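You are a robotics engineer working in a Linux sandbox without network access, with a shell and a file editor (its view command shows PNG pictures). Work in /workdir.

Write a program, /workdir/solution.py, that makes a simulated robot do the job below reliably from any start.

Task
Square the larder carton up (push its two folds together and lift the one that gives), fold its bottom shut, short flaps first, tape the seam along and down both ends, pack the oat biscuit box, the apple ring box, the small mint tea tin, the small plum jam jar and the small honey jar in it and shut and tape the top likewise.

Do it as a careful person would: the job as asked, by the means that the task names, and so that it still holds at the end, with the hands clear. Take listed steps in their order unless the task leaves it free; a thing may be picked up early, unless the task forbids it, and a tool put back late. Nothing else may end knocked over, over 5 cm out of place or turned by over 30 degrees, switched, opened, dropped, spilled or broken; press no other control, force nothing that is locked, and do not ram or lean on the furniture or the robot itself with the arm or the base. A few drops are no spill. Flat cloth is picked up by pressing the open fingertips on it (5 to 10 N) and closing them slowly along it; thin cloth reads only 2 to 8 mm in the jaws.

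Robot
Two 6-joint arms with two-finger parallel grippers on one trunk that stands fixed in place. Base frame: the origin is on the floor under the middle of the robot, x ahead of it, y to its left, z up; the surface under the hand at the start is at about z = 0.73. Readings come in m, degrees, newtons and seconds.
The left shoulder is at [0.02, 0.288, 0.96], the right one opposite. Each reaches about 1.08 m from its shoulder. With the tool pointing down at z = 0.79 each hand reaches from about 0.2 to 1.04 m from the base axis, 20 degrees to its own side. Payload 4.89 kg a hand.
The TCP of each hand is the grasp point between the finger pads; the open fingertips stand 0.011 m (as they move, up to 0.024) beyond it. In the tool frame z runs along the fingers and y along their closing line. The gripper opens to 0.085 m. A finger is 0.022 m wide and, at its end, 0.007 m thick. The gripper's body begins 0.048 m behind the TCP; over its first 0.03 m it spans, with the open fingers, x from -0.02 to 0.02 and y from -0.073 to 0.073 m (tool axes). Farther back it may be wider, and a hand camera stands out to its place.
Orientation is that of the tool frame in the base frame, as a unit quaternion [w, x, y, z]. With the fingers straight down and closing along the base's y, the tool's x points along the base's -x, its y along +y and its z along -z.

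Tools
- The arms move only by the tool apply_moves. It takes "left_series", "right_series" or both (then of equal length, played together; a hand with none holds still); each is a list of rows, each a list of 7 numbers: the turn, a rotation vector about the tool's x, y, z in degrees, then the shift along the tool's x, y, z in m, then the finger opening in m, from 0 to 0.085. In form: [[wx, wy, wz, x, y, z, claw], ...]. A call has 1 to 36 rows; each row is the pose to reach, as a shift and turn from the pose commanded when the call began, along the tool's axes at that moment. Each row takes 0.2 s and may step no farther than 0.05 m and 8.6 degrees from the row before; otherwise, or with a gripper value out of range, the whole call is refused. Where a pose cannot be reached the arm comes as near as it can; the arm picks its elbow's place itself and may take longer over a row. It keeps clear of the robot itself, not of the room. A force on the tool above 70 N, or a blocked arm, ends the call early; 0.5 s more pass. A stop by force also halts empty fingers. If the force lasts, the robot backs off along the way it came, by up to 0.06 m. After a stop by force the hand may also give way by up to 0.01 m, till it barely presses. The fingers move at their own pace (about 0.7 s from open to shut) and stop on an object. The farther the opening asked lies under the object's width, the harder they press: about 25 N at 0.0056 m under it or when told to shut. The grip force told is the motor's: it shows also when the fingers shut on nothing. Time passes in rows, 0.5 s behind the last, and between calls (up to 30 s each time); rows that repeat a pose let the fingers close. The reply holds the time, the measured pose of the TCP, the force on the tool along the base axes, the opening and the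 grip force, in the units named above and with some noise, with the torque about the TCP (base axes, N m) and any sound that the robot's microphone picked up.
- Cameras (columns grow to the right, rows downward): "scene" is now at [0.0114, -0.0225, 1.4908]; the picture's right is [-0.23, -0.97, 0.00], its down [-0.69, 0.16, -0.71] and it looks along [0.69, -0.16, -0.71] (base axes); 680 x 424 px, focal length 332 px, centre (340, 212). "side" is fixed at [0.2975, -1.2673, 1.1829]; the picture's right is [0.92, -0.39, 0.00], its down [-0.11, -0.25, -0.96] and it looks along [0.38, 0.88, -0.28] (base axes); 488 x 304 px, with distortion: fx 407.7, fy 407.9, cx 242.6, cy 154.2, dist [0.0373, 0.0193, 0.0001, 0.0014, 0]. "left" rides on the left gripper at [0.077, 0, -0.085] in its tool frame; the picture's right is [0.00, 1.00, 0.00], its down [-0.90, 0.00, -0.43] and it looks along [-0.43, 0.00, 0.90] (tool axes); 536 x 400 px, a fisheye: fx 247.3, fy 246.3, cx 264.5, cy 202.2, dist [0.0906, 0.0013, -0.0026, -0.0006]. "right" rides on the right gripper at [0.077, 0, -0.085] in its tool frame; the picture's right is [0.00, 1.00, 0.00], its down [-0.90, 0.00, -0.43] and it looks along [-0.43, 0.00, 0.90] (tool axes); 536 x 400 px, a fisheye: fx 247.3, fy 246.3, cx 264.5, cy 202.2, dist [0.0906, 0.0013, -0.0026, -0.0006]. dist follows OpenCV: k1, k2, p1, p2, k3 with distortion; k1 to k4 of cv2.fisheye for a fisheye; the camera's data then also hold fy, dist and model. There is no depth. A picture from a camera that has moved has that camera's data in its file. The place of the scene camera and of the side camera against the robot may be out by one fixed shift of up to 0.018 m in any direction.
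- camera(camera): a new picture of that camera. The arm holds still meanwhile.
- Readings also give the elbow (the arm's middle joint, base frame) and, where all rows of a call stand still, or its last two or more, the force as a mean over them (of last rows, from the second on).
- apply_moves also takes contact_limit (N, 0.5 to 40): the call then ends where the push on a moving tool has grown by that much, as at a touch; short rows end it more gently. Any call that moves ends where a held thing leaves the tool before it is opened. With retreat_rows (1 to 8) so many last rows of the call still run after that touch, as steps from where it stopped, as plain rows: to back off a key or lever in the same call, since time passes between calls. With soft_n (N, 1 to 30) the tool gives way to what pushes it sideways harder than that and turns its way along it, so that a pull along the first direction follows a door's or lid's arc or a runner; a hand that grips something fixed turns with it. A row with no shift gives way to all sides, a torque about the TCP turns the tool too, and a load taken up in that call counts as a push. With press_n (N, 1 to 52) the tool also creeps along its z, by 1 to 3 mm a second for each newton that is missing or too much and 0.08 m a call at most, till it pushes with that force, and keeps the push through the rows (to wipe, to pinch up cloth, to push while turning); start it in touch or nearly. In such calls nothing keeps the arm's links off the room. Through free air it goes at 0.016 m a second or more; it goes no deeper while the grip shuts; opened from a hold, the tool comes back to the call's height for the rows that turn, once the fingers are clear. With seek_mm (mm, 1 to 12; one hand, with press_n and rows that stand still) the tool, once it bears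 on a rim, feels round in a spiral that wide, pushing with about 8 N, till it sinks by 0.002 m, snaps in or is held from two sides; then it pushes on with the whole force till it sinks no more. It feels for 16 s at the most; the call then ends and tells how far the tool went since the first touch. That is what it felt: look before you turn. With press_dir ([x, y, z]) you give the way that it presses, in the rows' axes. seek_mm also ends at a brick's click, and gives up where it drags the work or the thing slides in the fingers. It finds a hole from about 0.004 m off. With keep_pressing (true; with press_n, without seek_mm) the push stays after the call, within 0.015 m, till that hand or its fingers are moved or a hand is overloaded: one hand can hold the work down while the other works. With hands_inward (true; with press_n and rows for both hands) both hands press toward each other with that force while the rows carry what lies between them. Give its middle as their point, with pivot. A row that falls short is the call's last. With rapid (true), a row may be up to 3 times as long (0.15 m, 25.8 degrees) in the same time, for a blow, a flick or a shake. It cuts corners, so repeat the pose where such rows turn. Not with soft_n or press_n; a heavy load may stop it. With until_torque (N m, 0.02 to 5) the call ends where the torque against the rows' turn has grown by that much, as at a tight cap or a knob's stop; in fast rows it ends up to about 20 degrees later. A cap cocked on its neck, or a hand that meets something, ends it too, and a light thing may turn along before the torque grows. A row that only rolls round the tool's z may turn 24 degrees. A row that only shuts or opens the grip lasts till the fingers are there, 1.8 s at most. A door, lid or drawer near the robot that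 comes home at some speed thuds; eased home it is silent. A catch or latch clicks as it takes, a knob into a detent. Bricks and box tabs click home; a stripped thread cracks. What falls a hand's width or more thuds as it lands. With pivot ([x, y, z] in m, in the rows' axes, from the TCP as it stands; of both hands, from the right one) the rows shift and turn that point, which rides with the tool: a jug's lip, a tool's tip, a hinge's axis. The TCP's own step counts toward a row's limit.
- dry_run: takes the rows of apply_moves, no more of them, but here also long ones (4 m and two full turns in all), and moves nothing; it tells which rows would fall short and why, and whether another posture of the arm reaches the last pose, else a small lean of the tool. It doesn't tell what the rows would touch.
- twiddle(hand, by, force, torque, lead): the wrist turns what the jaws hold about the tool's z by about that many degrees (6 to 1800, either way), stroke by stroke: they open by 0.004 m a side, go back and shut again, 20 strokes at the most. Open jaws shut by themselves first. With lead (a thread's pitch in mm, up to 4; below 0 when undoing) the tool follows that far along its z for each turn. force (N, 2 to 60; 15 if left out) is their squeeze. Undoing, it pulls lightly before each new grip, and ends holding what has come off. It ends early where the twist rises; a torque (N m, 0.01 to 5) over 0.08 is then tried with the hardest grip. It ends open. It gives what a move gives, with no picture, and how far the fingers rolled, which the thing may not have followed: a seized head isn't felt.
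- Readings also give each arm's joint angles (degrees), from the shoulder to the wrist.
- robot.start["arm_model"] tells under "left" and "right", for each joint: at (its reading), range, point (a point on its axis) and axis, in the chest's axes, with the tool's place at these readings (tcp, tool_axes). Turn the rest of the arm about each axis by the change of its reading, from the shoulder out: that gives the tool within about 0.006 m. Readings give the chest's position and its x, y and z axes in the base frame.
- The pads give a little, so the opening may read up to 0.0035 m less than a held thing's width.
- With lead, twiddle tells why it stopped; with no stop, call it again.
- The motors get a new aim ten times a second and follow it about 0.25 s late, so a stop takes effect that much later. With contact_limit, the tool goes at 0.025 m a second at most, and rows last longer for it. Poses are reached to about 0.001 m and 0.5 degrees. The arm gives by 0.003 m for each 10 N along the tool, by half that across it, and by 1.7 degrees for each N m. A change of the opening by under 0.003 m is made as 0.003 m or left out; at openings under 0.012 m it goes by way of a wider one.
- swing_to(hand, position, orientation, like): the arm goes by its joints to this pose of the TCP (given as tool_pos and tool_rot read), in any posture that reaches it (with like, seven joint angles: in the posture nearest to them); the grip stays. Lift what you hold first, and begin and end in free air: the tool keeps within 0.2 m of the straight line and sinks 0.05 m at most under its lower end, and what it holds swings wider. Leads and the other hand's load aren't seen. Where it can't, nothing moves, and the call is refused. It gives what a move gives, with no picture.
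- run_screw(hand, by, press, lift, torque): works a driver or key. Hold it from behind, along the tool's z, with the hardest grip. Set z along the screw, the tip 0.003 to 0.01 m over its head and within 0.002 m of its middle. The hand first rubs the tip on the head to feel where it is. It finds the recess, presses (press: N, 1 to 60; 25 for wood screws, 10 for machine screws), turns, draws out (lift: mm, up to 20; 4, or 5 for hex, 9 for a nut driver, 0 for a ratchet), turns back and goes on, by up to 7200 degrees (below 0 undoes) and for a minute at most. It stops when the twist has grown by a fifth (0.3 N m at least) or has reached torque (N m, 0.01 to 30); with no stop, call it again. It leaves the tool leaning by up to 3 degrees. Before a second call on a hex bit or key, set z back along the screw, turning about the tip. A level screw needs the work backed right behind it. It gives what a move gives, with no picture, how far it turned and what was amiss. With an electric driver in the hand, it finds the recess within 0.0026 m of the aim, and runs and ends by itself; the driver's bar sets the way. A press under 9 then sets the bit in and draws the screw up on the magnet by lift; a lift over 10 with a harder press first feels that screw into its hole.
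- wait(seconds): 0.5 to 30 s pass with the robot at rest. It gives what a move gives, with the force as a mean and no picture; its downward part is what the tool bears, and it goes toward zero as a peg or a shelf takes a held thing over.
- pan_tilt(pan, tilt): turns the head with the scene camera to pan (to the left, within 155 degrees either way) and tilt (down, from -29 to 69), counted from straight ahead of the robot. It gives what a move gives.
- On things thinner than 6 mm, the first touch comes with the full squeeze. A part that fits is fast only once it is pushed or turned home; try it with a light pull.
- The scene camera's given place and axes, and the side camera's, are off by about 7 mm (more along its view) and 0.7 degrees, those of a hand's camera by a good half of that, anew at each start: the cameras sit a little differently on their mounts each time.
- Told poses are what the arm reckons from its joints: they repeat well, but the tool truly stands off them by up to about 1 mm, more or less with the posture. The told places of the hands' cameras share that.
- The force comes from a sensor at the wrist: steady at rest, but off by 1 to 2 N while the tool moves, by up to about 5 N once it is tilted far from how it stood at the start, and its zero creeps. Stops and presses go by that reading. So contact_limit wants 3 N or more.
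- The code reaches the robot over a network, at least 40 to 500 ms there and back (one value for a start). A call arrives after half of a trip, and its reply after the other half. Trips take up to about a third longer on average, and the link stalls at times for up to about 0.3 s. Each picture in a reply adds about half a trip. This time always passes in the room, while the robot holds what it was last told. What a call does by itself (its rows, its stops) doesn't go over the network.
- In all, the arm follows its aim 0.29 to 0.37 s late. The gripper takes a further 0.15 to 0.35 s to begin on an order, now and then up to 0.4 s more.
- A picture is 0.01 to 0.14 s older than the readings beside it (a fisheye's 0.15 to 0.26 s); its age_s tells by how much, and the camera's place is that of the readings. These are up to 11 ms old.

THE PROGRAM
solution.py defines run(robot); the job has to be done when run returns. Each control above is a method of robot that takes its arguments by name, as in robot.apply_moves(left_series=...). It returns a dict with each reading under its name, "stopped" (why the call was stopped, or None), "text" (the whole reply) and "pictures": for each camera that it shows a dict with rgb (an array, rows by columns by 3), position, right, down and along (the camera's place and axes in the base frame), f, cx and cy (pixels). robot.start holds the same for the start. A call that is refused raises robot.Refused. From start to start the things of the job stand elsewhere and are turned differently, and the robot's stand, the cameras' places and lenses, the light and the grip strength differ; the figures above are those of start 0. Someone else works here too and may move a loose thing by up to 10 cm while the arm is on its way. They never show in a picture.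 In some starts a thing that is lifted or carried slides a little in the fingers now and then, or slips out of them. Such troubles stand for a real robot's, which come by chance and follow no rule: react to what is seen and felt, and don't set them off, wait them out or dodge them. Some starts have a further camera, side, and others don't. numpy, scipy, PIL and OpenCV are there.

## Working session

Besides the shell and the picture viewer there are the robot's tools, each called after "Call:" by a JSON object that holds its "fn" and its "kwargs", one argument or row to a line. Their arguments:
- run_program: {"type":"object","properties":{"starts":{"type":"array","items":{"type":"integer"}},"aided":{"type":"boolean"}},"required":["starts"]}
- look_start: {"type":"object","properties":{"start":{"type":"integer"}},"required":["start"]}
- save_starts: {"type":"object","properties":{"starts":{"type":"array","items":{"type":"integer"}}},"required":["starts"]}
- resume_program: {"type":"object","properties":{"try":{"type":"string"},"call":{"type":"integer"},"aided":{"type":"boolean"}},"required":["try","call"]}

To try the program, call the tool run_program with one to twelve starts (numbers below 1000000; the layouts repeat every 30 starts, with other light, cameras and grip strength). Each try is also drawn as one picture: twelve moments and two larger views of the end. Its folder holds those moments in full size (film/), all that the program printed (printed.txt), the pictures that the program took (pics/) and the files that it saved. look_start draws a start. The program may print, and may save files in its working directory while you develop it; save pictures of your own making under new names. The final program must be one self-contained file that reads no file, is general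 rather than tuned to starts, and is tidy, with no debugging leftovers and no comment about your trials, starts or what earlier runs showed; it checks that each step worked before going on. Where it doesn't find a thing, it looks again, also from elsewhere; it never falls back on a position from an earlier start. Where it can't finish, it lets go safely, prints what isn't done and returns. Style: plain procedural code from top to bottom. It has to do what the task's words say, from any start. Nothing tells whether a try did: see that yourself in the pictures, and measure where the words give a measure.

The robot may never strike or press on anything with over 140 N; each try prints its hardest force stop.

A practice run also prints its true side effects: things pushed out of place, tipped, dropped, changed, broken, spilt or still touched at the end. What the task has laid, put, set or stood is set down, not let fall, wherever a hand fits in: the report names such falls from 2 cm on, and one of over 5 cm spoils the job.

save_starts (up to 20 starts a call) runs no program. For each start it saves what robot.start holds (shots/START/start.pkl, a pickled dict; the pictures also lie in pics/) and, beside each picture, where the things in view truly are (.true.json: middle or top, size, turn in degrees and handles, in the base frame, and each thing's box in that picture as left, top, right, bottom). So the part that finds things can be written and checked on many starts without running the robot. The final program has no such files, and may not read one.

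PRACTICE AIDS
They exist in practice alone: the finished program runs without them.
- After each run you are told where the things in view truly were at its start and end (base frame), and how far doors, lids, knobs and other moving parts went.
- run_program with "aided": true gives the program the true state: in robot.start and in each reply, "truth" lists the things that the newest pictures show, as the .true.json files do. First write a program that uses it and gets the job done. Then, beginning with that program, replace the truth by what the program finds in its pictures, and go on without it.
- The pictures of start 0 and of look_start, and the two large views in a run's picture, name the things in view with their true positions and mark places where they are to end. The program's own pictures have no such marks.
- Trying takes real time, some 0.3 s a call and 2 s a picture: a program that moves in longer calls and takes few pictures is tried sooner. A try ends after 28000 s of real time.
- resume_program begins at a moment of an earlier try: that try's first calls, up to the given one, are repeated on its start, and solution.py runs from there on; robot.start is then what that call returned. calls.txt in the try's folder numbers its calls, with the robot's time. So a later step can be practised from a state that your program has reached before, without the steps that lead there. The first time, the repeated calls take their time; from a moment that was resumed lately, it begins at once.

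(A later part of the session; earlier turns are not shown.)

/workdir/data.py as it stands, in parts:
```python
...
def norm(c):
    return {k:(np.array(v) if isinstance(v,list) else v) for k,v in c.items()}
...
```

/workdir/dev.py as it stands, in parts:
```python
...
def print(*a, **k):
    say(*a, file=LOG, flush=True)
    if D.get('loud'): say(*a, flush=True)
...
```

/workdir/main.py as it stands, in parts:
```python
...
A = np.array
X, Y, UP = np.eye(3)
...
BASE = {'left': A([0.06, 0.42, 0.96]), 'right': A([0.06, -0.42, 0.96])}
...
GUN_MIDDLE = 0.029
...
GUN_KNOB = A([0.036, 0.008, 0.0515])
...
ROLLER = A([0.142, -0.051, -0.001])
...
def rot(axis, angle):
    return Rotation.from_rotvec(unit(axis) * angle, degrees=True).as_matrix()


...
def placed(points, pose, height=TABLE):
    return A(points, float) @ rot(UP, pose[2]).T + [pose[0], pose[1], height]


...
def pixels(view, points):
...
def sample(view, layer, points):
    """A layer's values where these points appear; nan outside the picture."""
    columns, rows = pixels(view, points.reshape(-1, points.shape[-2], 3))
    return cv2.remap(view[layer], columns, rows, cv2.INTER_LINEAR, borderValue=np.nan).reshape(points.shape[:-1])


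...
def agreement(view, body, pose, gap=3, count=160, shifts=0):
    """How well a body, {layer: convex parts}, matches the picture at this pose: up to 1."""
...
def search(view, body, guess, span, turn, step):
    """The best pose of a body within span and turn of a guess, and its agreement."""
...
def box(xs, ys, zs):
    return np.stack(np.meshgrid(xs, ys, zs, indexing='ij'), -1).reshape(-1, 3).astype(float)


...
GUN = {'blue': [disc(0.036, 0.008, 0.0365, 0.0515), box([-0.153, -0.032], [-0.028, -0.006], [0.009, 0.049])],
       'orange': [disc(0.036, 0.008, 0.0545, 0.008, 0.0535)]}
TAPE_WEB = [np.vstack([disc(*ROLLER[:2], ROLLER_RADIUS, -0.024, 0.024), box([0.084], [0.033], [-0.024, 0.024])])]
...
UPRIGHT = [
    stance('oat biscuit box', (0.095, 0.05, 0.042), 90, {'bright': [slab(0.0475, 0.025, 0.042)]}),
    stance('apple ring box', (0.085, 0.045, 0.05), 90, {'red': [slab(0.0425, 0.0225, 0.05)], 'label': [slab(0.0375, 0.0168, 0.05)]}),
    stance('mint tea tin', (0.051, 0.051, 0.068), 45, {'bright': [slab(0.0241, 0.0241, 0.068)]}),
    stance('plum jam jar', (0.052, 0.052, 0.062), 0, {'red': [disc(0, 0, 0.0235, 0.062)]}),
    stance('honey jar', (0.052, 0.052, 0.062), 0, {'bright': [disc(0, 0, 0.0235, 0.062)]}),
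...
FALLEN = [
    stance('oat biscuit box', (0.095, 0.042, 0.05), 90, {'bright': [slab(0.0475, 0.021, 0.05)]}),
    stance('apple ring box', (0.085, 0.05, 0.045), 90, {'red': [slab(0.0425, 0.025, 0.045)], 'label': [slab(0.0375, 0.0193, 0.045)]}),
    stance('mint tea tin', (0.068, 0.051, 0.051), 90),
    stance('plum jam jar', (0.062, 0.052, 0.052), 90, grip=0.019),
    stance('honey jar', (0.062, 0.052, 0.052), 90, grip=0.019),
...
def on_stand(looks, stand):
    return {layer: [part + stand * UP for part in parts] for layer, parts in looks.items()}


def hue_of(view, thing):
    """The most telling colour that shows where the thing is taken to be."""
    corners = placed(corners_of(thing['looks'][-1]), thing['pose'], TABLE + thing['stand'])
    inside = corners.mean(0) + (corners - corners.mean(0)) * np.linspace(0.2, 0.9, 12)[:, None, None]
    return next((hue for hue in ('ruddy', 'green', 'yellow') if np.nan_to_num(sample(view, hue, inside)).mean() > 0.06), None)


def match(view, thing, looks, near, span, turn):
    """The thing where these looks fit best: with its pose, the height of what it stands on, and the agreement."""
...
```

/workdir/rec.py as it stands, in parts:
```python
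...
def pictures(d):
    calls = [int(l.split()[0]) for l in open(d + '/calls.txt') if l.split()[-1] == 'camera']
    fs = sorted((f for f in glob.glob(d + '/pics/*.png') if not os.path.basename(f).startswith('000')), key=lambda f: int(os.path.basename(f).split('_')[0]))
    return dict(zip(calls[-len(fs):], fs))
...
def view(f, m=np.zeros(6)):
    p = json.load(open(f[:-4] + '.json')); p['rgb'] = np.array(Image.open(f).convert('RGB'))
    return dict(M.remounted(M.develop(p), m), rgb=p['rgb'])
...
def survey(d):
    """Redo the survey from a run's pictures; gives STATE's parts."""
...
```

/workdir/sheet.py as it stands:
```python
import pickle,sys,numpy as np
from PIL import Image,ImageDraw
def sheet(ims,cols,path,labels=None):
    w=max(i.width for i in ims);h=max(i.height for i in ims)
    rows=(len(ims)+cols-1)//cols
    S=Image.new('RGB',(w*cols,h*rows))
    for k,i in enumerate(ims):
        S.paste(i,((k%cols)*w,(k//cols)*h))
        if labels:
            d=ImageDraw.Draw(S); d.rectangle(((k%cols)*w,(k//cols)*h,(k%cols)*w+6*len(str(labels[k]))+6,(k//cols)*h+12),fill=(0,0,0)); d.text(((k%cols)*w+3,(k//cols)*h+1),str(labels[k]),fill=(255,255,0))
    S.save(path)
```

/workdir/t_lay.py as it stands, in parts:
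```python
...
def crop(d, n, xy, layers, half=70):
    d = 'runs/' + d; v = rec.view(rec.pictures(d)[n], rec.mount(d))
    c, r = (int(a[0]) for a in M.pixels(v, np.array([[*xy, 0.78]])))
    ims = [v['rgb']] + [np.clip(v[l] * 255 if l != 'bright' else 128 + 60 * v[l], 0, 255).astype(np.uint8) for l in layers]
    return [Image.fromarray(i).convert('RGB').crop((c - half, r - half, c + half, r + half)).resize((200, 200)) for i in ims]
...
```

View /tmp/v.png

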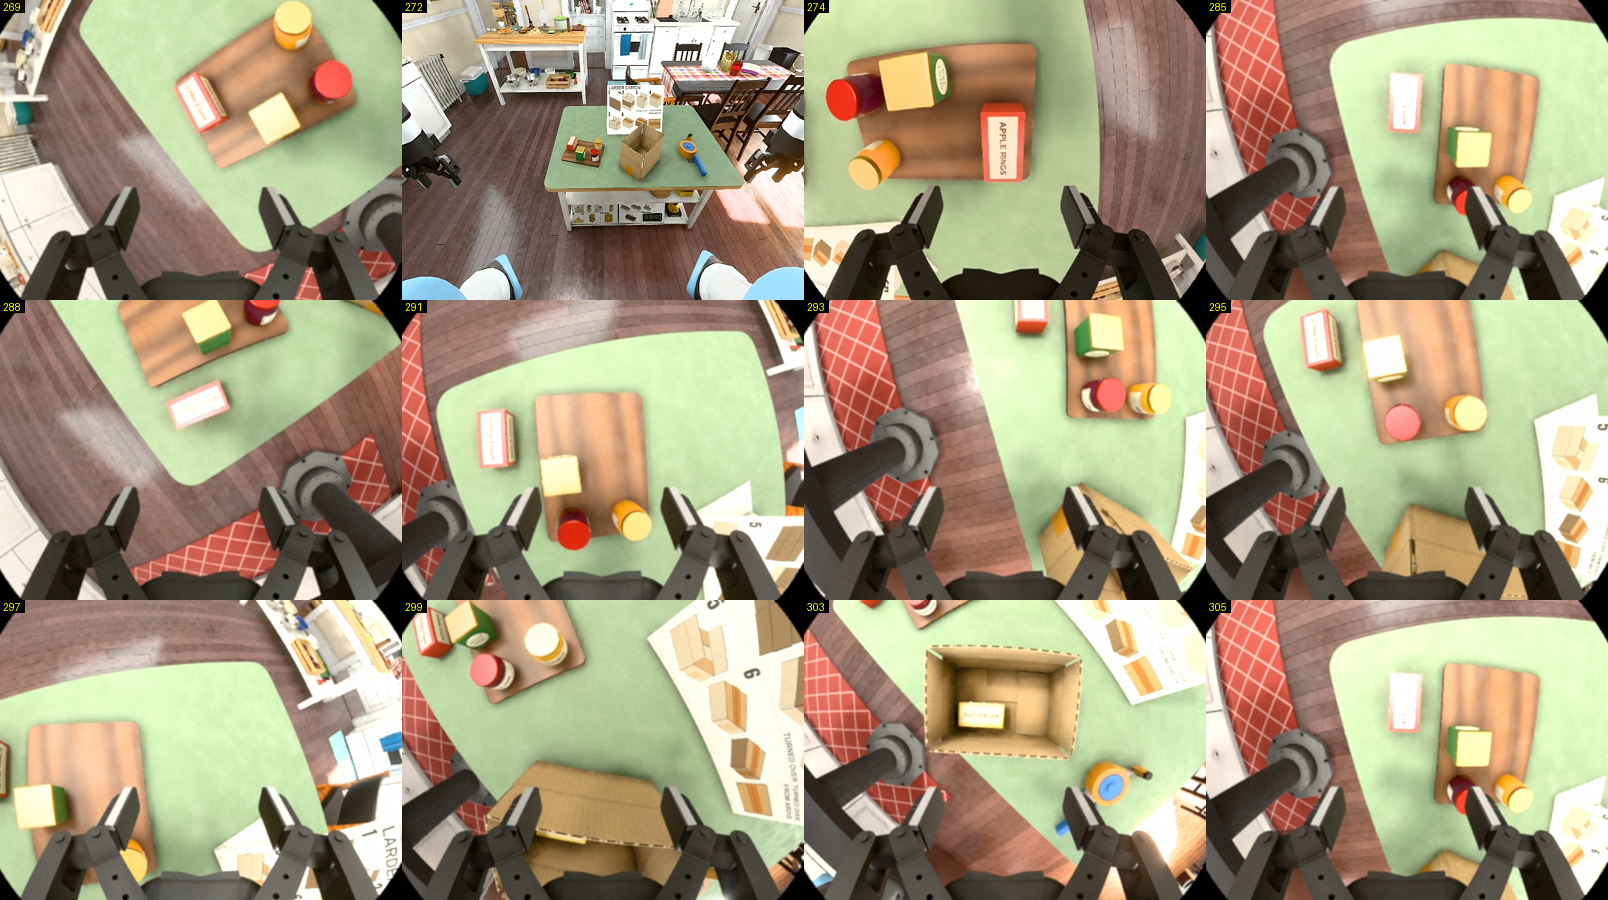

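```bash
cd /workdir && cat > t147.py <<'E'
import rec, main as M, numpy as np, sys
from PIL import Image
d='runs/076_start147'
P=rec.pictures(d)
S=rec.survey(d); m=S['mount']['right']
names=list(M.PLACES)[1:]
for k in (285,288,291,293,295):
    v=rec.view(P[k],m)
    print(k, v['eye'].round(3))
    for way in (M.UPRIGHT[1],M.FALLEN[1]):
        for looks in way['looks']:
            t=M.match(v,way,looks,[0.741,0.223,0],0.05,90)
            raw=M.agreement(v,M.on_stand(looks,t['stand']),t['pose'])
            print('   ',list(looks),way['size'],t['pose'].round(3),t['stand'],round(float(t['score']),2),round(float(raw),2),t['coloured'],M.hue_of(v,t))
    c=M.placed([[0,0,.05],[0,0.02,.05],[0.04,0,.05],[0,0.04,0]],[0.741,0.223,76]); u,w=M.pixels(v,c)
    print([v['rgb'][int(round(b)),int(round(a))].tolist() for a,b in zip(u,w) if 0<=b<399])
E
python t147.py
```

```text
285 [0.742 0.215 1.051]
    ['red', 'label'] [0.085 0.045 0.05 ] [ 0.742  0.219 75.643] 0.0 0.19 0.19 False None
    ['goods'] [0.085 0.045 0.05 ] [ 0.742  0.22  75.808] 0.0 0.0 0.95 False None
    ['red', 'label'] [0.085 0.05  0.045] [  0.718   0.206 -15.463] 0.0 0.15 0.15 False None
    ['goods'] [0.085 0.05  0.045] [ 0.744  0.22  76.642] 0.0 0.0 0.68 False None
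[[253, 253, 247], [251, 210, 190], [220, 216, 172], [202, 222, 170]]
288 [0.704 0.193 1.051]
    ['red', 'label'] [0.085 0.045 0.05 ] [ 0.737  0.222 75.664] 0.0 0.25 0.25 False None
    ['goods'] [0.085 0.045 0.05 ] [ 0.738  0.223 75.636] 0.0 0.0 0.99 False None
    ['red', 'label'] [0.085 0.05  0.045] [ 0.736  0.223 75.621] 0.0 0.22 0.22 False None
    ['goods'] [0.085 0.05  0.045] [ 0.74   0.223 76.326] 0.0 0.0 0.7 False None
[[255, 255, 252], [253, 233, 226], [247, 206, 181], [156, 172, 128]]
291 [0.848 0.166 1.05 ]
    ['red', 'label'] [0.085 0.045 0.05 ] [ 0.744  0.219 75.795] 0.0 0.39 0.39 False None
    ['goods'] [0.085 0.045 0.05 ] [ 0.745  0.219 76.323] 0.0 0.0 0.6 False None
    ['red', 'label'] [0.085 0.05  0.045] [ 0.743  0.219 75.961] 0.0 0.21 0.21 False None
    ['goods'] [0.085 0.05  0.045] [ 0.745  0.22  75.853] 0.0 0.0 0.59 False None
[[250, 241, 222], [231, 199, 167], [237, 218, 176], [250, 179, 164]]
293 [0.657 0.068 1.051]
    ['red', 'label'] [0.085 0.045 0.05 ] [ 0.741  0.216 76.24 ] 0.0 0.19 0.19 True ruddy
    ['goods'] [0.085 0.045 0.05 ] [ 0.743  0.22  74.503] 0.0 0.44 0.44 True ruddy
    ['red', 'label'] [0.085 0.05  0.045] [  0.731   0.201 -12.4  ] 0.0 0.15 0.15 True ruddy
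    ['goods'] [0.085 0.05  0.045] [ 0.74   0.221 75.57 ] 0.0 0.0 0.32 False None
[[217, 240, 186]]
295 [0.827 0.067 1.051]
    ['red', 'label'] [0.085 0.045 0.05 ] [ 0.742  0.218 76.009] 0.0 0.48 0.48 False None
    ['goods'] [0.085 0.045 0.05 ] [ 0.742  0.222 80.848] 0.0 0.0 0.61 False None
    ['red', 'label'] [0.085 0.05  0.045] [ 0.74   0.22  76.669] 0.0 0.41 0.41 False None
    ['goods'] [0.085 0.05  0.045] [ 0.745  0.22  75.35 ] 0.0 0.0 0.45 False None
[[242, 231, 208], [249, 199, 166], [244, 193, 164], [247, 197, 180]]
```

```bash
cd /workdir && cat src/e_tape.py
```

```text
# ---------------------------------------------------------------- taping

def tool_in_gun(slant):
    return frame([sin(slant), 0, -cos(slant)], X)


def find_gun():
    guess = STATE['gun']
    for swivel in (20, -80, 150, 35):
        view = look('right', placed([0, 0, 0.05], guess), 0.27, swivel)
        pose, score = search(view, GUN, guess, 0.12, 180, 0.006)
        note('gun', pose, score, view=view, body=GUN)
        if score > 0.55 and np.linalg.norm(pose[:2] - guess[:2]) < 0.05:
            STATE['gun'] = pose
            return pose
        guess = pose if score > 0.55 else find_on_table('tape gun', GUN, 0, 180)
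    raise Failed('the tape gun is not to be seen')


def gun_lift(pose, slant, grip, pulls):
    """The nearest place to this pose where the arm can tip the gun up on its nose and lift it, and the aims for that.

    The nose is drawn toward the table's edge only as far as the reach needs.
    """
    home = level(BASE['right'] - placed(grip, pose))

    def way(place, draw):
        start, aims = placed(grip, place), []
        for angle in np.linspace(0, GUN_TIP, 21):
            gun = rot(UP, place[2]) @ rot(Y, angle)
            aims.append((start - (gun @ (GUN_NOSE - grip))[2] * UP + home * draw * (angle / GUN_TIP) ** 1.5, gun @ tool_in_gun(slant), 0.0))
        away = aims[-1][0] - placed([0, 0, 0], STATE['carton'])
        return aims + [shifted(aims[-1], 0.03 * UP + 0.015 * home + max(0, 0.3 - np.hypot(*away[:2])) * level(away))]

    for pull, twist in sorted(product(pulls, range(-16, 17, 4)), key=lambda change: change[0] / 0.03 + abs(change[1]) / 16):
        place = pose + [*pull * home[:2], twist]
        for draw in np.arange(-0.08, 0.25, 0.02):
            aims = way(place, draw)
            if reaches('right', *aims):
                return place, aims
    raise Failed('the tape gun\'s place is out of reach')


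def swivel_between(first, second):
    return np.degrees(np.arctan2(second[1, 1], second[0, 1]) - np.arctan2(first[1, 1], first[0, 1])) % 360


def swivel_to(axes):
    """Turn the right hand about the upright to about these axes, the way round that its wrist allows."""
    position, now, opening = STATE['right']
    ahead = swivel_between(now, axes)

    def way(angle):
        return [(position, rot(UP, part) @ now, opening) for part in np.linspace(0, angle, 30)]
    move('right', *way(first_in_reach('right', sorted((ahead, ahead - 360), key=abs), way)))


def grip_gun(point, axes):
    grasp = point, axes, 0.05
    travel('right', shifted(grasp, -0.07 * grasp[1][:, 2] + 0.02 * UP), 0.95)
    if move('right', shifted(grasp, -0.04 * grasp[1][:, 2]), grasp, step=0.005, hold=2, touch=10):
        raise Failed('the fingers met something on the way to the gun\'s handle')
    width = set_jaws('right', 0)
    note('gun grip', width, force('right'))
    if not 0.015 < width < 0.027:
        raise Failed('the gun\'s handle is not in the jaws')


def release_gun():
    STATE['put down'] = {}
    set_jaws('right', 0.05)
    nudge('right', -0.06 * STATE['right'][1][:, 2] + 0.02 * UP, step=0.02)


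def draw_gun_near(pose, near):
    """Pinch the knob in the middle of the gun's roll, and slide the gun by it."""
    knob, shift = placed(GUN_KNOB, pose), np.append(near - pose[:2], 0)
    out = level(knob - BASE['right'])

    def way(choice):
        lean, bearing = choice
        axes = frame(sin(lean) * rot(UP, bearing) @ out - cos(lean) * UP, UP)
        return [(tip_at(point, axes, 0.026, (-0.011, 0))[0], axes, 0.044) for point in (knob + 0.015 * UP, knob, knob + shift)]
    travel('right', way(first_in_reach('right', product(range(30, 66, 5), (0, 15, -15)), way))[0], 0.95)
    nudge('right', -0.022 * UP, step=0.002, touch=4)
    nudge('right', 0.001 * UP)
    if set_jaws('right', 0) > 0.015:
        nudge('right', shift, step=0.01, hold=2)
        STATE['gun'] = pose + shift
    release_gun()


def slide_gun_back():
    """Draw a fallen gun near, turn it as it first lay and slide it to its place, with a new grip where the reach ends."""
    place = gun_lift(STATE['gun place'], GUN_SLANT, GUN_GRIP, (0.01, 0.02, 0.03))[0]
    out = place[:2] - BASE['right'][:2]
    near = place[:2] - max(0, np.linalg.norm(out) - 0.85) * unit(out)

    def way(poses, slant):
        grip, tool = GUN_GRIP + [0.0005 * min(slant, 0), 0, 0.007], tool_in_gun(slant) @ rot(UP, 180 * (slant < 0))
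        return [(placed(grip, passed, TABLE + GUN_MIDDLE), rot(UP, passed[2]) @ tool, 0.0) for passed in poses]

    for _ in range(4):
        pose = find_gun()
        yaw = pose[2] + (place[2] - pose[2] + 180) % 360 - 180
        stops = [pose, [*near, pose[2]], [*near, yaw], [*place[:2], yaw]]
        path = np.vstack([np.linspace(first, last, 12) for first, last in zip(stops, stops[1:])])
        ways = (way(path[:count], slant) for count in (36, 24, 20, 16, 12) for slant in (0, -1, 15, -15, 30, -30, 42, -42))
        aims = next((aims for aims in ways if reaches('right', *aims)), None)
        if aims is None:
            draw_gun_near(pose, near)
            continue
        grip_gun(*aims[0][:2])
        STATE['put down'] = {'right': release_gun}
        move('right', *aims, step=0.01, turn=5, hold=2)
        release_gun()
        STATE['gun'] = path[len(aims) - 1]
        if len(aims) == len(path):
            STATE['gun offset'] = STATE.pop('gun place') - place
            return
    raise Failed('the tape gun cannot be brought back to its place')


def take_gun():
    pose = find_gun()
    way = gun_lift(pose, GUN_SLANT, GUN_GRIP, [0])[1]
    grip_gun(placed(GUN_GRIP, pose, TABLE + GUN_MIDDLE), way[0][1])
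    STATE['gun place'] = pose + STATE['gun offset']
    STATE['put down'], STATE['gun grip'] = {'right': return_gun}, (GUN_SLANT, GUN_GRIP)
    move('right', *way, step=0.02, hold=2)


def gun_in_hand():
    """Whether the roll is seen in the hand. From it follow the tool's slant against the gun and the gripped point."""
    view = snap('right')
    position, axes, _ = read_aim('right')

    def roll(v):
        gun = axes @ tool_in_gun(v[0]).T
        return {layer: [position + (parts[0] - GUN_MIDDLE * UP - v[1:]) @ gun.T - TABLE * UP] for layer, parts in GUN.items()}
    fit = np.append(*STATE['gun grip'])
    for gap in (16, 6, 2):
        fit = polish(lambda v: agreement(view, roll(v), np.zeros(3), gap), fit, gap * A([0.2, 4e-4, 2e-4, 4e-4]))
    seen = agreement(view, roll(fit), np.zeros(3)) > 0.5
    note('in hand', fit[0], fit[1:] * 1000, agreement(view, roll(fit), np.zeros(3)), view=view, pose=np.zeros(3), body=roll(fit))
    if seen:
        STATE['gun grip'] = fit[0], fit[1:]
    return seen


def return_gun():
    gun_in_hand()
    place, way = gun_lift(STATE['gun place'], *STATE['gun grip'], (0, 0.01, 0.02, 0.03))
    (position, axes, _), (now, held, _) = way[-1], STATE['right']
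    move('right', raised('right', (position, held, 0.0), now[2]), (position, rot(UP, swivel_between(axes, held)) @ axes, 0.0), step=0.03)
    swivel_to(axes)
    move('right', *way[::-1], step=0.02, hold=1)
    note('gun down', force('right'), place - STATE['gun place'])
    STATE['gun'], STATE['gun offset'] = place, STATE.pop('gun place') - place
    release_gun()


def hold_flaps(pose, end):
    """Press both long flaps shut with the left hand's fingers, which follow the flaps inward."""
    ex = axes_of(pose)[0]

    def holder(lean, angle, up=0.0):
        point = placed([-0.07, 0, LONG_CREASE + 0.051 * cos(angle) + CARD * sin(angle) + up], pose, MIDDLE[end])
        opening = 2 * (HALF_Y - 0.051 * sin(angle) + CARD * cos(angle))
        return tip_at(point, frame(sin(lean) * ex - cos(lean) * UP, -UP), opening, (0.011, 0))

    lean = first_in_reach('left', range(40, 60, 3), lambda a: [holder(a, 45, 0.045), holder(a, 90)])
    travel('left', holder(lean, 45, 0.045))
    unloaded = force('left')
    move('left', *[holder(lean, angle, -0.004 * (angle - 45) / 45) for angle in range(45, 91, 3)], step=0.01)
    move('left', holder(lean, 90, -0.012), step=0.003, hold=2)
    press_down(unloaded, 18, 'long flaps held')


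def hold_beside_seam(pose, end):
    """Move the left hand off the seam, onto the carton's far edge, leaning out of the gun's way."""
    def holder(choice, up):
        lean, x, bearing = choice
        point = placed([x, 0.062, LONG_CREASE + CARD + up], pose, MIDDLE[end])
        toward = rot(UP, pose[2] - bearing) @ X
        axes = frame(sin(lean) * toward - cos(lean) * UP, np.cross(UP, toward))
        return tip_at(point, axes, 0, (0, -0.007 * np.sign(axes[2, 1])))

    choice = first_in_reach('left', product((48, 56, 64), (-0.055, -0.075, -0.095), range(50, 15, -4)), lambda c: [holder(c, 0.02), holder(c, 0)])
    nudge('left', 0.02 * UP, step=0.005)
    move('left', holder(choice, 0.02), step=0.02, hold=2)
    unloaded = force('left')
    move('left', holder(choice, -0.01), step=0.004, hold=2)
    press_down(unloaded, 20, 'carton held')


def slit(view, pose, end, xs, ys):
    """How strongly the dark line of an untaped seam shows at these places on the carton's top."""
    points = placed(box(xs, ys, [LONG_CREASE + CARD]), pose, MIDDLE[end]).reshape(len(xs), len(ys), 3)
    right, seam, left = (sample(view, 'bright', points + aside * axes_of(pose)[1]) for aside in (-0.004, 0, 0.004))
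    return np.nan_to_num(np.clip(np.minimum(left, right) - seam, 0, 1))


def seam_offset(pose, end, tape_web):
    """How far the seam lies to the side of the gun's tape, as the left hand's camera sees them."""
    view = snap('left')
    shifts = np.arange(-0.024, 0.024, 0.0005)
    dark = slit(view, pose, end, np.arange(-0.1, 0.03, 0.003), shifts).mean(0)
    tape = agreement(view, tape_web, np.zeros(3), 2, shifts=shifts[:, None, None] * axes_of(pose)[1])
    note('seam', shifts[dark.argmax()], dark.max(), 'tape', shifts[tape.argmax()], tape.max(), view=view, body=tape_web, pose=np.zeros(3))
    return shifts[dark.argmax()] - shifts[tape.argmax()] if dark.max() > 0.25 and tape.max() > 0.25 else 0


def roller(x, z, facing, lean, push, gap=0.0):
    """The aim that presses the gun's roller on a point of the seam's path. It allows for the give of arm and grip.

    The point lies x along the seam and z over it, on a face turned up from the far end wall by facing.
    """
    (pose, end), (slant, grip) = STATE['taping'], STATE['gun grip']
    ex, ey = axes_of(pose)
    normal, back = cos(facing) * ex + sin(facing) * UP, sin(facing) * ex - cos(facing) * UP
    nose = sin(lean) * ex - cos(lean) * UP
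    gun = np.column_stack([nose, np.cross(-ey, nose), -ey])
    lever = gun @ (ROLLER - grip)
    load = push * (normal + 0.25 * back)
    swing = unit(np.cross(ey, lever))
    give = 0.0004 * (load - 4.5 * UP) + 0.0018 * np.dot(load - 1.9 * UP, swing) * swing
    centre = placed([x, 0, LONG_CREASE + CARD + z], pose, MIDDLE[end]) + (ROLLER_RADIUS + gap) * normal
    return centre + STATE['path shift'] - give - lever, gun @ tool_in_gun(slant), 0.0


def hover(*station):
    STATE['station'] = station
    move('right', roller(*station, 0, 0.012), step=0.015, hold=2)
    STATE['unloaded'] = force('right')


def roll(*stations):
    STATE['station'], STATE['heard'] = stations[-1][:4], ''
    if move('right', *[roller(*station) for station in stations], step=0.004, turn=4, hold=2, touch=20):
        raise Failed('the tape gun is caught on the carton')
    note('roll', stations[-1], (force('right') - STATE['unloaded']) @ rot(UP, STATE['taping'][0][2]), STATE['reply']['right_width'], STATE['path shift'] @ rot(UP, STATE['taping'][0][2]) * 1000)


def settle(x, z, facing, lean, push):
    """Press the roller on one point, and shift the whole path until the push there is as planned."""
    normal = cos(facing) * axes_of(STATE['taping'][0])[0] + sin(facing) * UP
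    give = np.dot(roller(x, z, facing, lean, 0)[0] - roller(x, z, facing, lean, 1)[0], normal)
    for _ in range(5):
        roll((x, z, facing, lean, push))
        excess = np.dot(force('right') - STATE['unloaded'], normal) - push
        STATE['path shift'] = STATE['path shift'] + np.clip(excess * give, -0.005, 0.005) * normal
        if abs(excess) < 2:
            return
    raise Failed('the carton is not felt under the roller')


def lift_off():
    x, z, facing, lean = STATE['station']
    move('right', roller(x, z, facing, lean, 0, 0.03), step=0.008)
    move('right', roller(x, 0.07, facing, 15, 0, 0.035), step=0.02)


def tab_laid(end, wall):
    """Whether tape has been heard to come off the roll on this end wall."""
    if 'rip' in STATE['heard']:
        STATE['tabs'].add((end, wall))
    return (end, wall) in STATE['tabs']


def lay_strip(pose, end):
    """Roll one strip up the far end wall, along the seam and down the near end wall, and cut it."""
    ex, ey = axes_of(pose)
    edge = HALF_X + CARD
    STATE['path shift'] = STATE['path shift'] - 0.04 * ey
    hover(0.095, 0, 90, 28)
    settle(0.095, 0, 90, 28, 7)
    nudge('right', 0.02 * UP, step=0.01)
    STATE['path shift'] = STATE['path shift'] + 0.04 * ey - 0.001 * UP
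    lean = first_in_reach('right', (-20, -10, 0), lambda a: [roller(edge, z, 0, a, 0, 0.02) for z in (0.02, -TAB)])
    move('right', roller(edge, 0.02, 0, lean, 0, 0.015), step=0.02)
    for aside in (0, 0.007, -0.014):
        STATE['path shift'] = STATE['path shift'] + aside * ey
        hover(edge, -TAB, 0, lean)
        settle(edge, -TAB, 0, lean, 5)
        roll((edge, -TAB, 0, lean, 8), (edge, 0.035 - TAB, 0, lean, 8))
        if tab_laid(end, 'far'):
            break
        nudge('right', 0.02 * ex, step=0.01)
    else:
        raise Failed('the tape does not take')
    roll(*[(edge, 0, facing, lean + (10 - lean) * facing / 90, 7.5) for facing in range(0, 91, 15)])
    for x, lean in ((0.1, 19), (0.07, 30), (0.02, 30)):
        settle(x, 0, 90, lean, 9)
    roll((0.02, 0, 90, 30, 6))
    hold_beside_seam(pose, end)
    for x, lean in ((0.02, 30), (-0.035, 42), (-0.09, 55)):
        settle(x, 0, 90, lean, 8.5)
    roll((-edge, 0, 90, 60, 7.5), (-edge - 0.015, 0, 90, 62, 5))
    STATE['path shift'] = STATE['path shift'] - 0.004 * ex
    roll((-edge, -0.014, 180, 62, 0, 0.004), (-edge, -0.017, 180, 62, 3))
    settle(-edge, -0.017, 180, 62, 6.5)
    roll((-edge, -TAB, 180, 62, 8))
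    tab_laid(end, 'near')
    for lean in (50, 42, 34):
        roll((-edge, -TAB, 180, lean, 6))
        if 'snap' in STATE['heard']:
            break


def tape_seam(pose, end):
    STATE['taping'], STATE['path shift'] = (pose, end), np.zeros(3)
    over, hanging, _ = roller(HALF_X, 0, 90, 0, 0, 0.04)
    swivel_to(hanging)
    move('right', raised('right', (STATE['right'][0], hanging, 0.0), over[2]), step=0.02, hold=2)
    if not gun_in_hand():
        raise Failed('the tape gun is not seen in the hand')
    slant, grip = STATE['gun grip']
    move('right', *[roller(HALF_X, 0, 90, 0, 0, gap) for gap in (0.045, 0.015)], step=0.03, hold=2)
    position, axes, _ = read_aim('right')
    web = [position + (part - grip) @ (axes @ tool_in_gun(slant).T).T - TABLE * UP for part in TAPE_WEB]
    STATE['path shift'] = seam_offset(pose, end, {'tape': web}) * axes_of(pose)[1]
    try:
        lay_strip(pose, end)
    finally:
        if STATE['put down']:
            lift_off()
    nudge('left', 0.03 * UP, step=0.01)


def check_tape(end):
    pose = find_carton(partial(standing_carton, end, 0, 90, 90, 90, 90))[0]
    view = snap('right')
    bare = slit(view, pose, end, np.arange(-0.099, 0.1, 0.002), np.arange(-0.01, 0.01, 0.0005)).reshape(10, 10, -1).mean(1).max()
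    band = sample(view, 'orange', placed(box(np.arange(-0.1, 0.1, 0.02), [0, 0.04], [LONG_CREASE + CARD]), pose, MIDDLE[end]))
    note('taped', bare, np.max(band[::2] - band[1::2]))
    if bare > 0.3 or not np.any(band[::2] - band[1::2] > 0.2):
        raise Failed('the seam is not taped all along')
    if (end, 'near') not in STATE['tabs']:
        raise Failed('the tape does not go down the near end')


def tape(end):
    if 'gun place' in STATE:
        slide_gun_back()
        if (end, 'near') in STATE['tabs']:
            return check_tape(end)
    pose = find_carton(partial(standing_carton, end, 0, 86, 86), (46, 46), (90, 90))[0]
    park('right')
    hold_flaps(pose, end)
    pose = find_carton(partial(standing_carton, end, 0, 90, 90, 90, 90))[0]
    take_gun()
    checkpoint('gun in hand', pose=pose)
    tape_seam(pose, end)
    return_gun()
    park('left')
    check_tape(end)
```

```bash
cd /workdir && cat > t_rim.py <<'E'
import rec, main as M, numpy as np, sys, json
from PIL import Image
from sheet import sheet
ims=[];lab=[]
for d in ('runs/071_start130','runs/071_start137','runs/076_start145'):
    P=rec.pictures(d)
    ks=[k for k in P if 'scene' in P[k]]
    rs=[k for k in P if 'right' in P[k]]
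    print(d, ks, rs[-8:])
    k=[k for k in ks if k>50][-4]
    v=rec.view(P[k])
    grid=M.box(np.arange(0.6,1.3,0.004),np.arange(-0.9,-0.2,0.004),[M.TABLE+0.054])
    o=np.nan_to_num(M.sample(v,'orange',grid[None]))[0]
    import cv2
    o=cv2.GaussianBlur(o.reshape(175,-1),(0,0),4).ravel()
    c=grid[o.argmax()]; print('  roll about',c.round(3),'from right base',np.linalg.norm(c[:2]-M.BASE['right'][:2]).round(3))
    u,w=M.pixels(v,c[None]); u,w=int(u[0]),int(w[0])
    ims.append(Image.fromarray(v['rgb']).crop((u-100,w-60,u+60,w+80)).resize((536,469),Image.LANCZOS)); lab.append(d)
for d in ('runs/071_start130','runs/071_start137','runs/076_start145'):
    P=rec.pictures(d); rs=[k for k in P if 'right' in P[k]]
    ims.append(Image.open(P[rs[-1]]).convert('RGB')); lab.append(rs[-1])
sheet(ims,3,'/tmp/v.png',lab)
E
python t_rim.py
```

```text
runs/071_start130 [3, 12, 13, 112, 114, 116, 118, 122, 124, 126, 128, 132, 134, 136, 138] [87, 89, 95, 97, 104, 110, 120, 130]
  roll about [ 1.152 -0.612  0.784] from right base 1.109
runs/071_start137 [3, 12, 13, 187, 244, 296, 380, 382, 384, 386, 390, 392, 394, 396, 400, 402, 404, 406] [355, 357, 363, 365, 372, 378, 388, 398]
  roll about [ 1.168 -0.464  0.784] from right base 1.109
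runs/076_start145 [3, 12, 13, 204, 356, 358, 360, 362, 366, 368, 370, 372, 376, 378, 380, 382] [330, 332, 339, 341, 348, 354, 364, 374]
  roll about [ 1.296 -0.676  0.784] from right base 1.262
```

View /tmp/v.png

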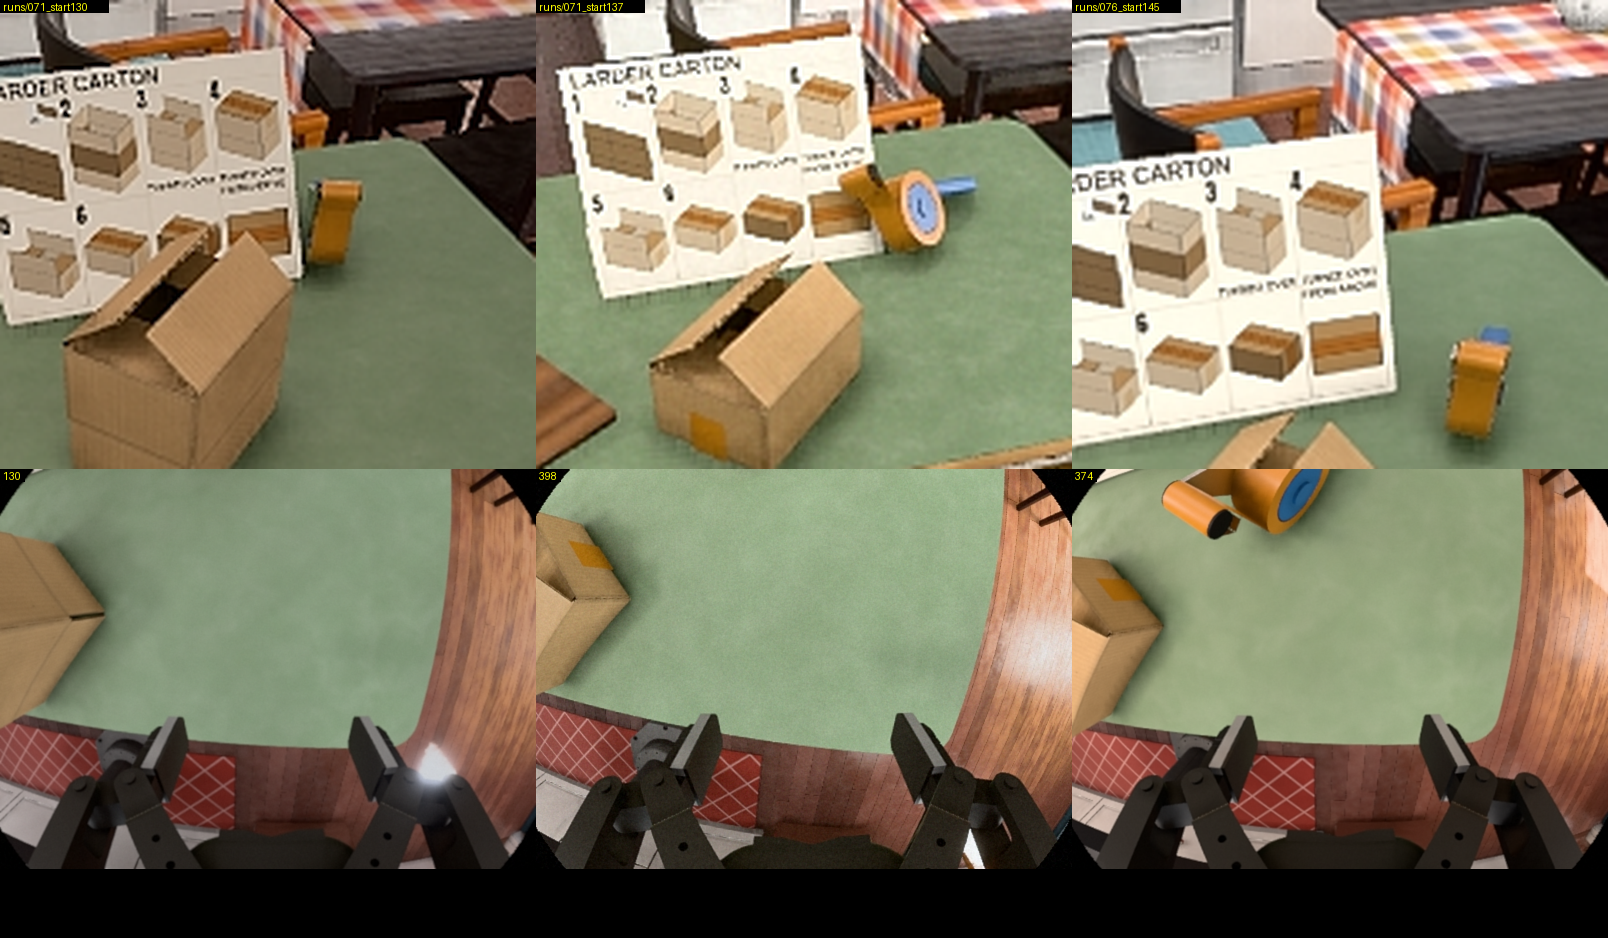

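```bash
cd /workdir && cat > t_rim.py <<'E'
import rec, main as M, numpy as np, sys, json, cv2
from main import *
from PIL import Image, ImageDraw
from sheet import sheet
STAND = rot(Y,-21) @ rot(X,-90)
def on_rim(p): return (A(p) - [0.036,0.008,GUN_MIDDLE]) @ STAND.T + 0.0545*UP
print(on_rim(ROLLER+GUN_MIDDLE*UP), on_rim([-0.153,-0.006,0.03]), on_rim(GUN_KNOB))
RIM={'orange':[on_rim(GUN['orange'][0]), on_rim(TAPE_WEB[0]+GUN_MIDDLE*UP)]}
ims=[];lab=[]
for d in ('runs/071_start130','runs/071_start137','runs/076_start145'):
    P=rec.pictures(d); S=rec.survey(d)
    ks=[k for k in P if 'scene' in P[k]]
    for k in ks[-8:-6]:
        v=rec.view(P[k]); v['eye']=v['eye']+S['scene shift']
        pose,score=max((search(v,RIM,[1.0,y,135],0.2,90,0.012) for y in (-0.55,)),key=lambda f:f[1])
        r=placed(on_rim(ROLLER+GUN_MIDDLE*UP),pose)
        print(d,k,pose.round(3),round(score,2),'roller',r.round(3),np.linalg.norm((r-BASE['right'])[:2]).round(3),'work',S['work'].round(2),'gun',S['gun'].round(2))
        im=Image.fromarray(v['rgb']); u,w=pixels(v,placed([[0,0,.05]],pose)); u,w=int(u[0]),int(w[0])
        im=im.crop((u-50,w-50,u+50,w+40)).resize((500,450),Image.LANCZOS); D=ImageDraw.Draw(im)
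        for part in RIM['orange']+[on_rim(GUN['blue'][1])]:
            a,b=pixels(v,placed(part,pose)); h=cv2.convexHull(np.column_stack([(a-u+50.5)*5,(b-w+50.5)*5]).astype(np.float32))[:,0]
            D.line([tuple(x) for x in h]+[tuple(h[0])],fill=(255,0,255))
        ims.append(im); lab.append(d)
sheet(ims[::2],3,'/tmp/v.png',lab[::2])
E
python t_rim.py
```

```text
[ 0.07781582 -0.001       0.14756825] [-1.81463852e-01  1.00000000e-03 -1.61416493e-04] [-1.79040757e-18  2.25000000e-02  5.45000000e-02]
runs/071_start130 122 [  1.099  -0.597 157.508] 1.0 roller [ 1.028 -0.566  0.878] 0.979 work [  0.79  -0.28 -45.  ] gun [ 0.83 -0.63 -3.65]
runs/071_start130 124 [  1.109  -0.6   158.899] 1.0 roller [ 1.037 -0.571  0.878] 0.988 work [  0.79  -0.28 -45.  ] gun [ 0.83 -0.63 -3.65]
runs/071_start137 390 [  1.13   -0.481 169.176] 0.59 roller [ 1.054 -0.465  0.878] 0.995 work [  0.84  -0.21 -46.  ] gun [ 0.88 -0.59 -0.32]
runs/071_start137 392 [  1.13   -0.455 141.765] 0.58 roller [ 1.069 -0.406  0.878] 1.009 work [  0.84  -0.21 -46.  ] gun [ 0.88 -0.59 -0.32]
runs/076_start145 366 [  0.861  -0.561 151.578] 1.0 roller [ 0.793 -0.523  0.878] 0.741 work [  0.69  -0.26 -45.  ] gun [ 0.73 -0.63 -0.47]
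runs/076_start145 368 [  0.856  -0.56  153.046] 1.0 roller [ 0.787 -0.524  0.878] 0.735 work [  0.69  -0.26 -45.  ] gun [ 0.73 -0.63 -0.47]
```

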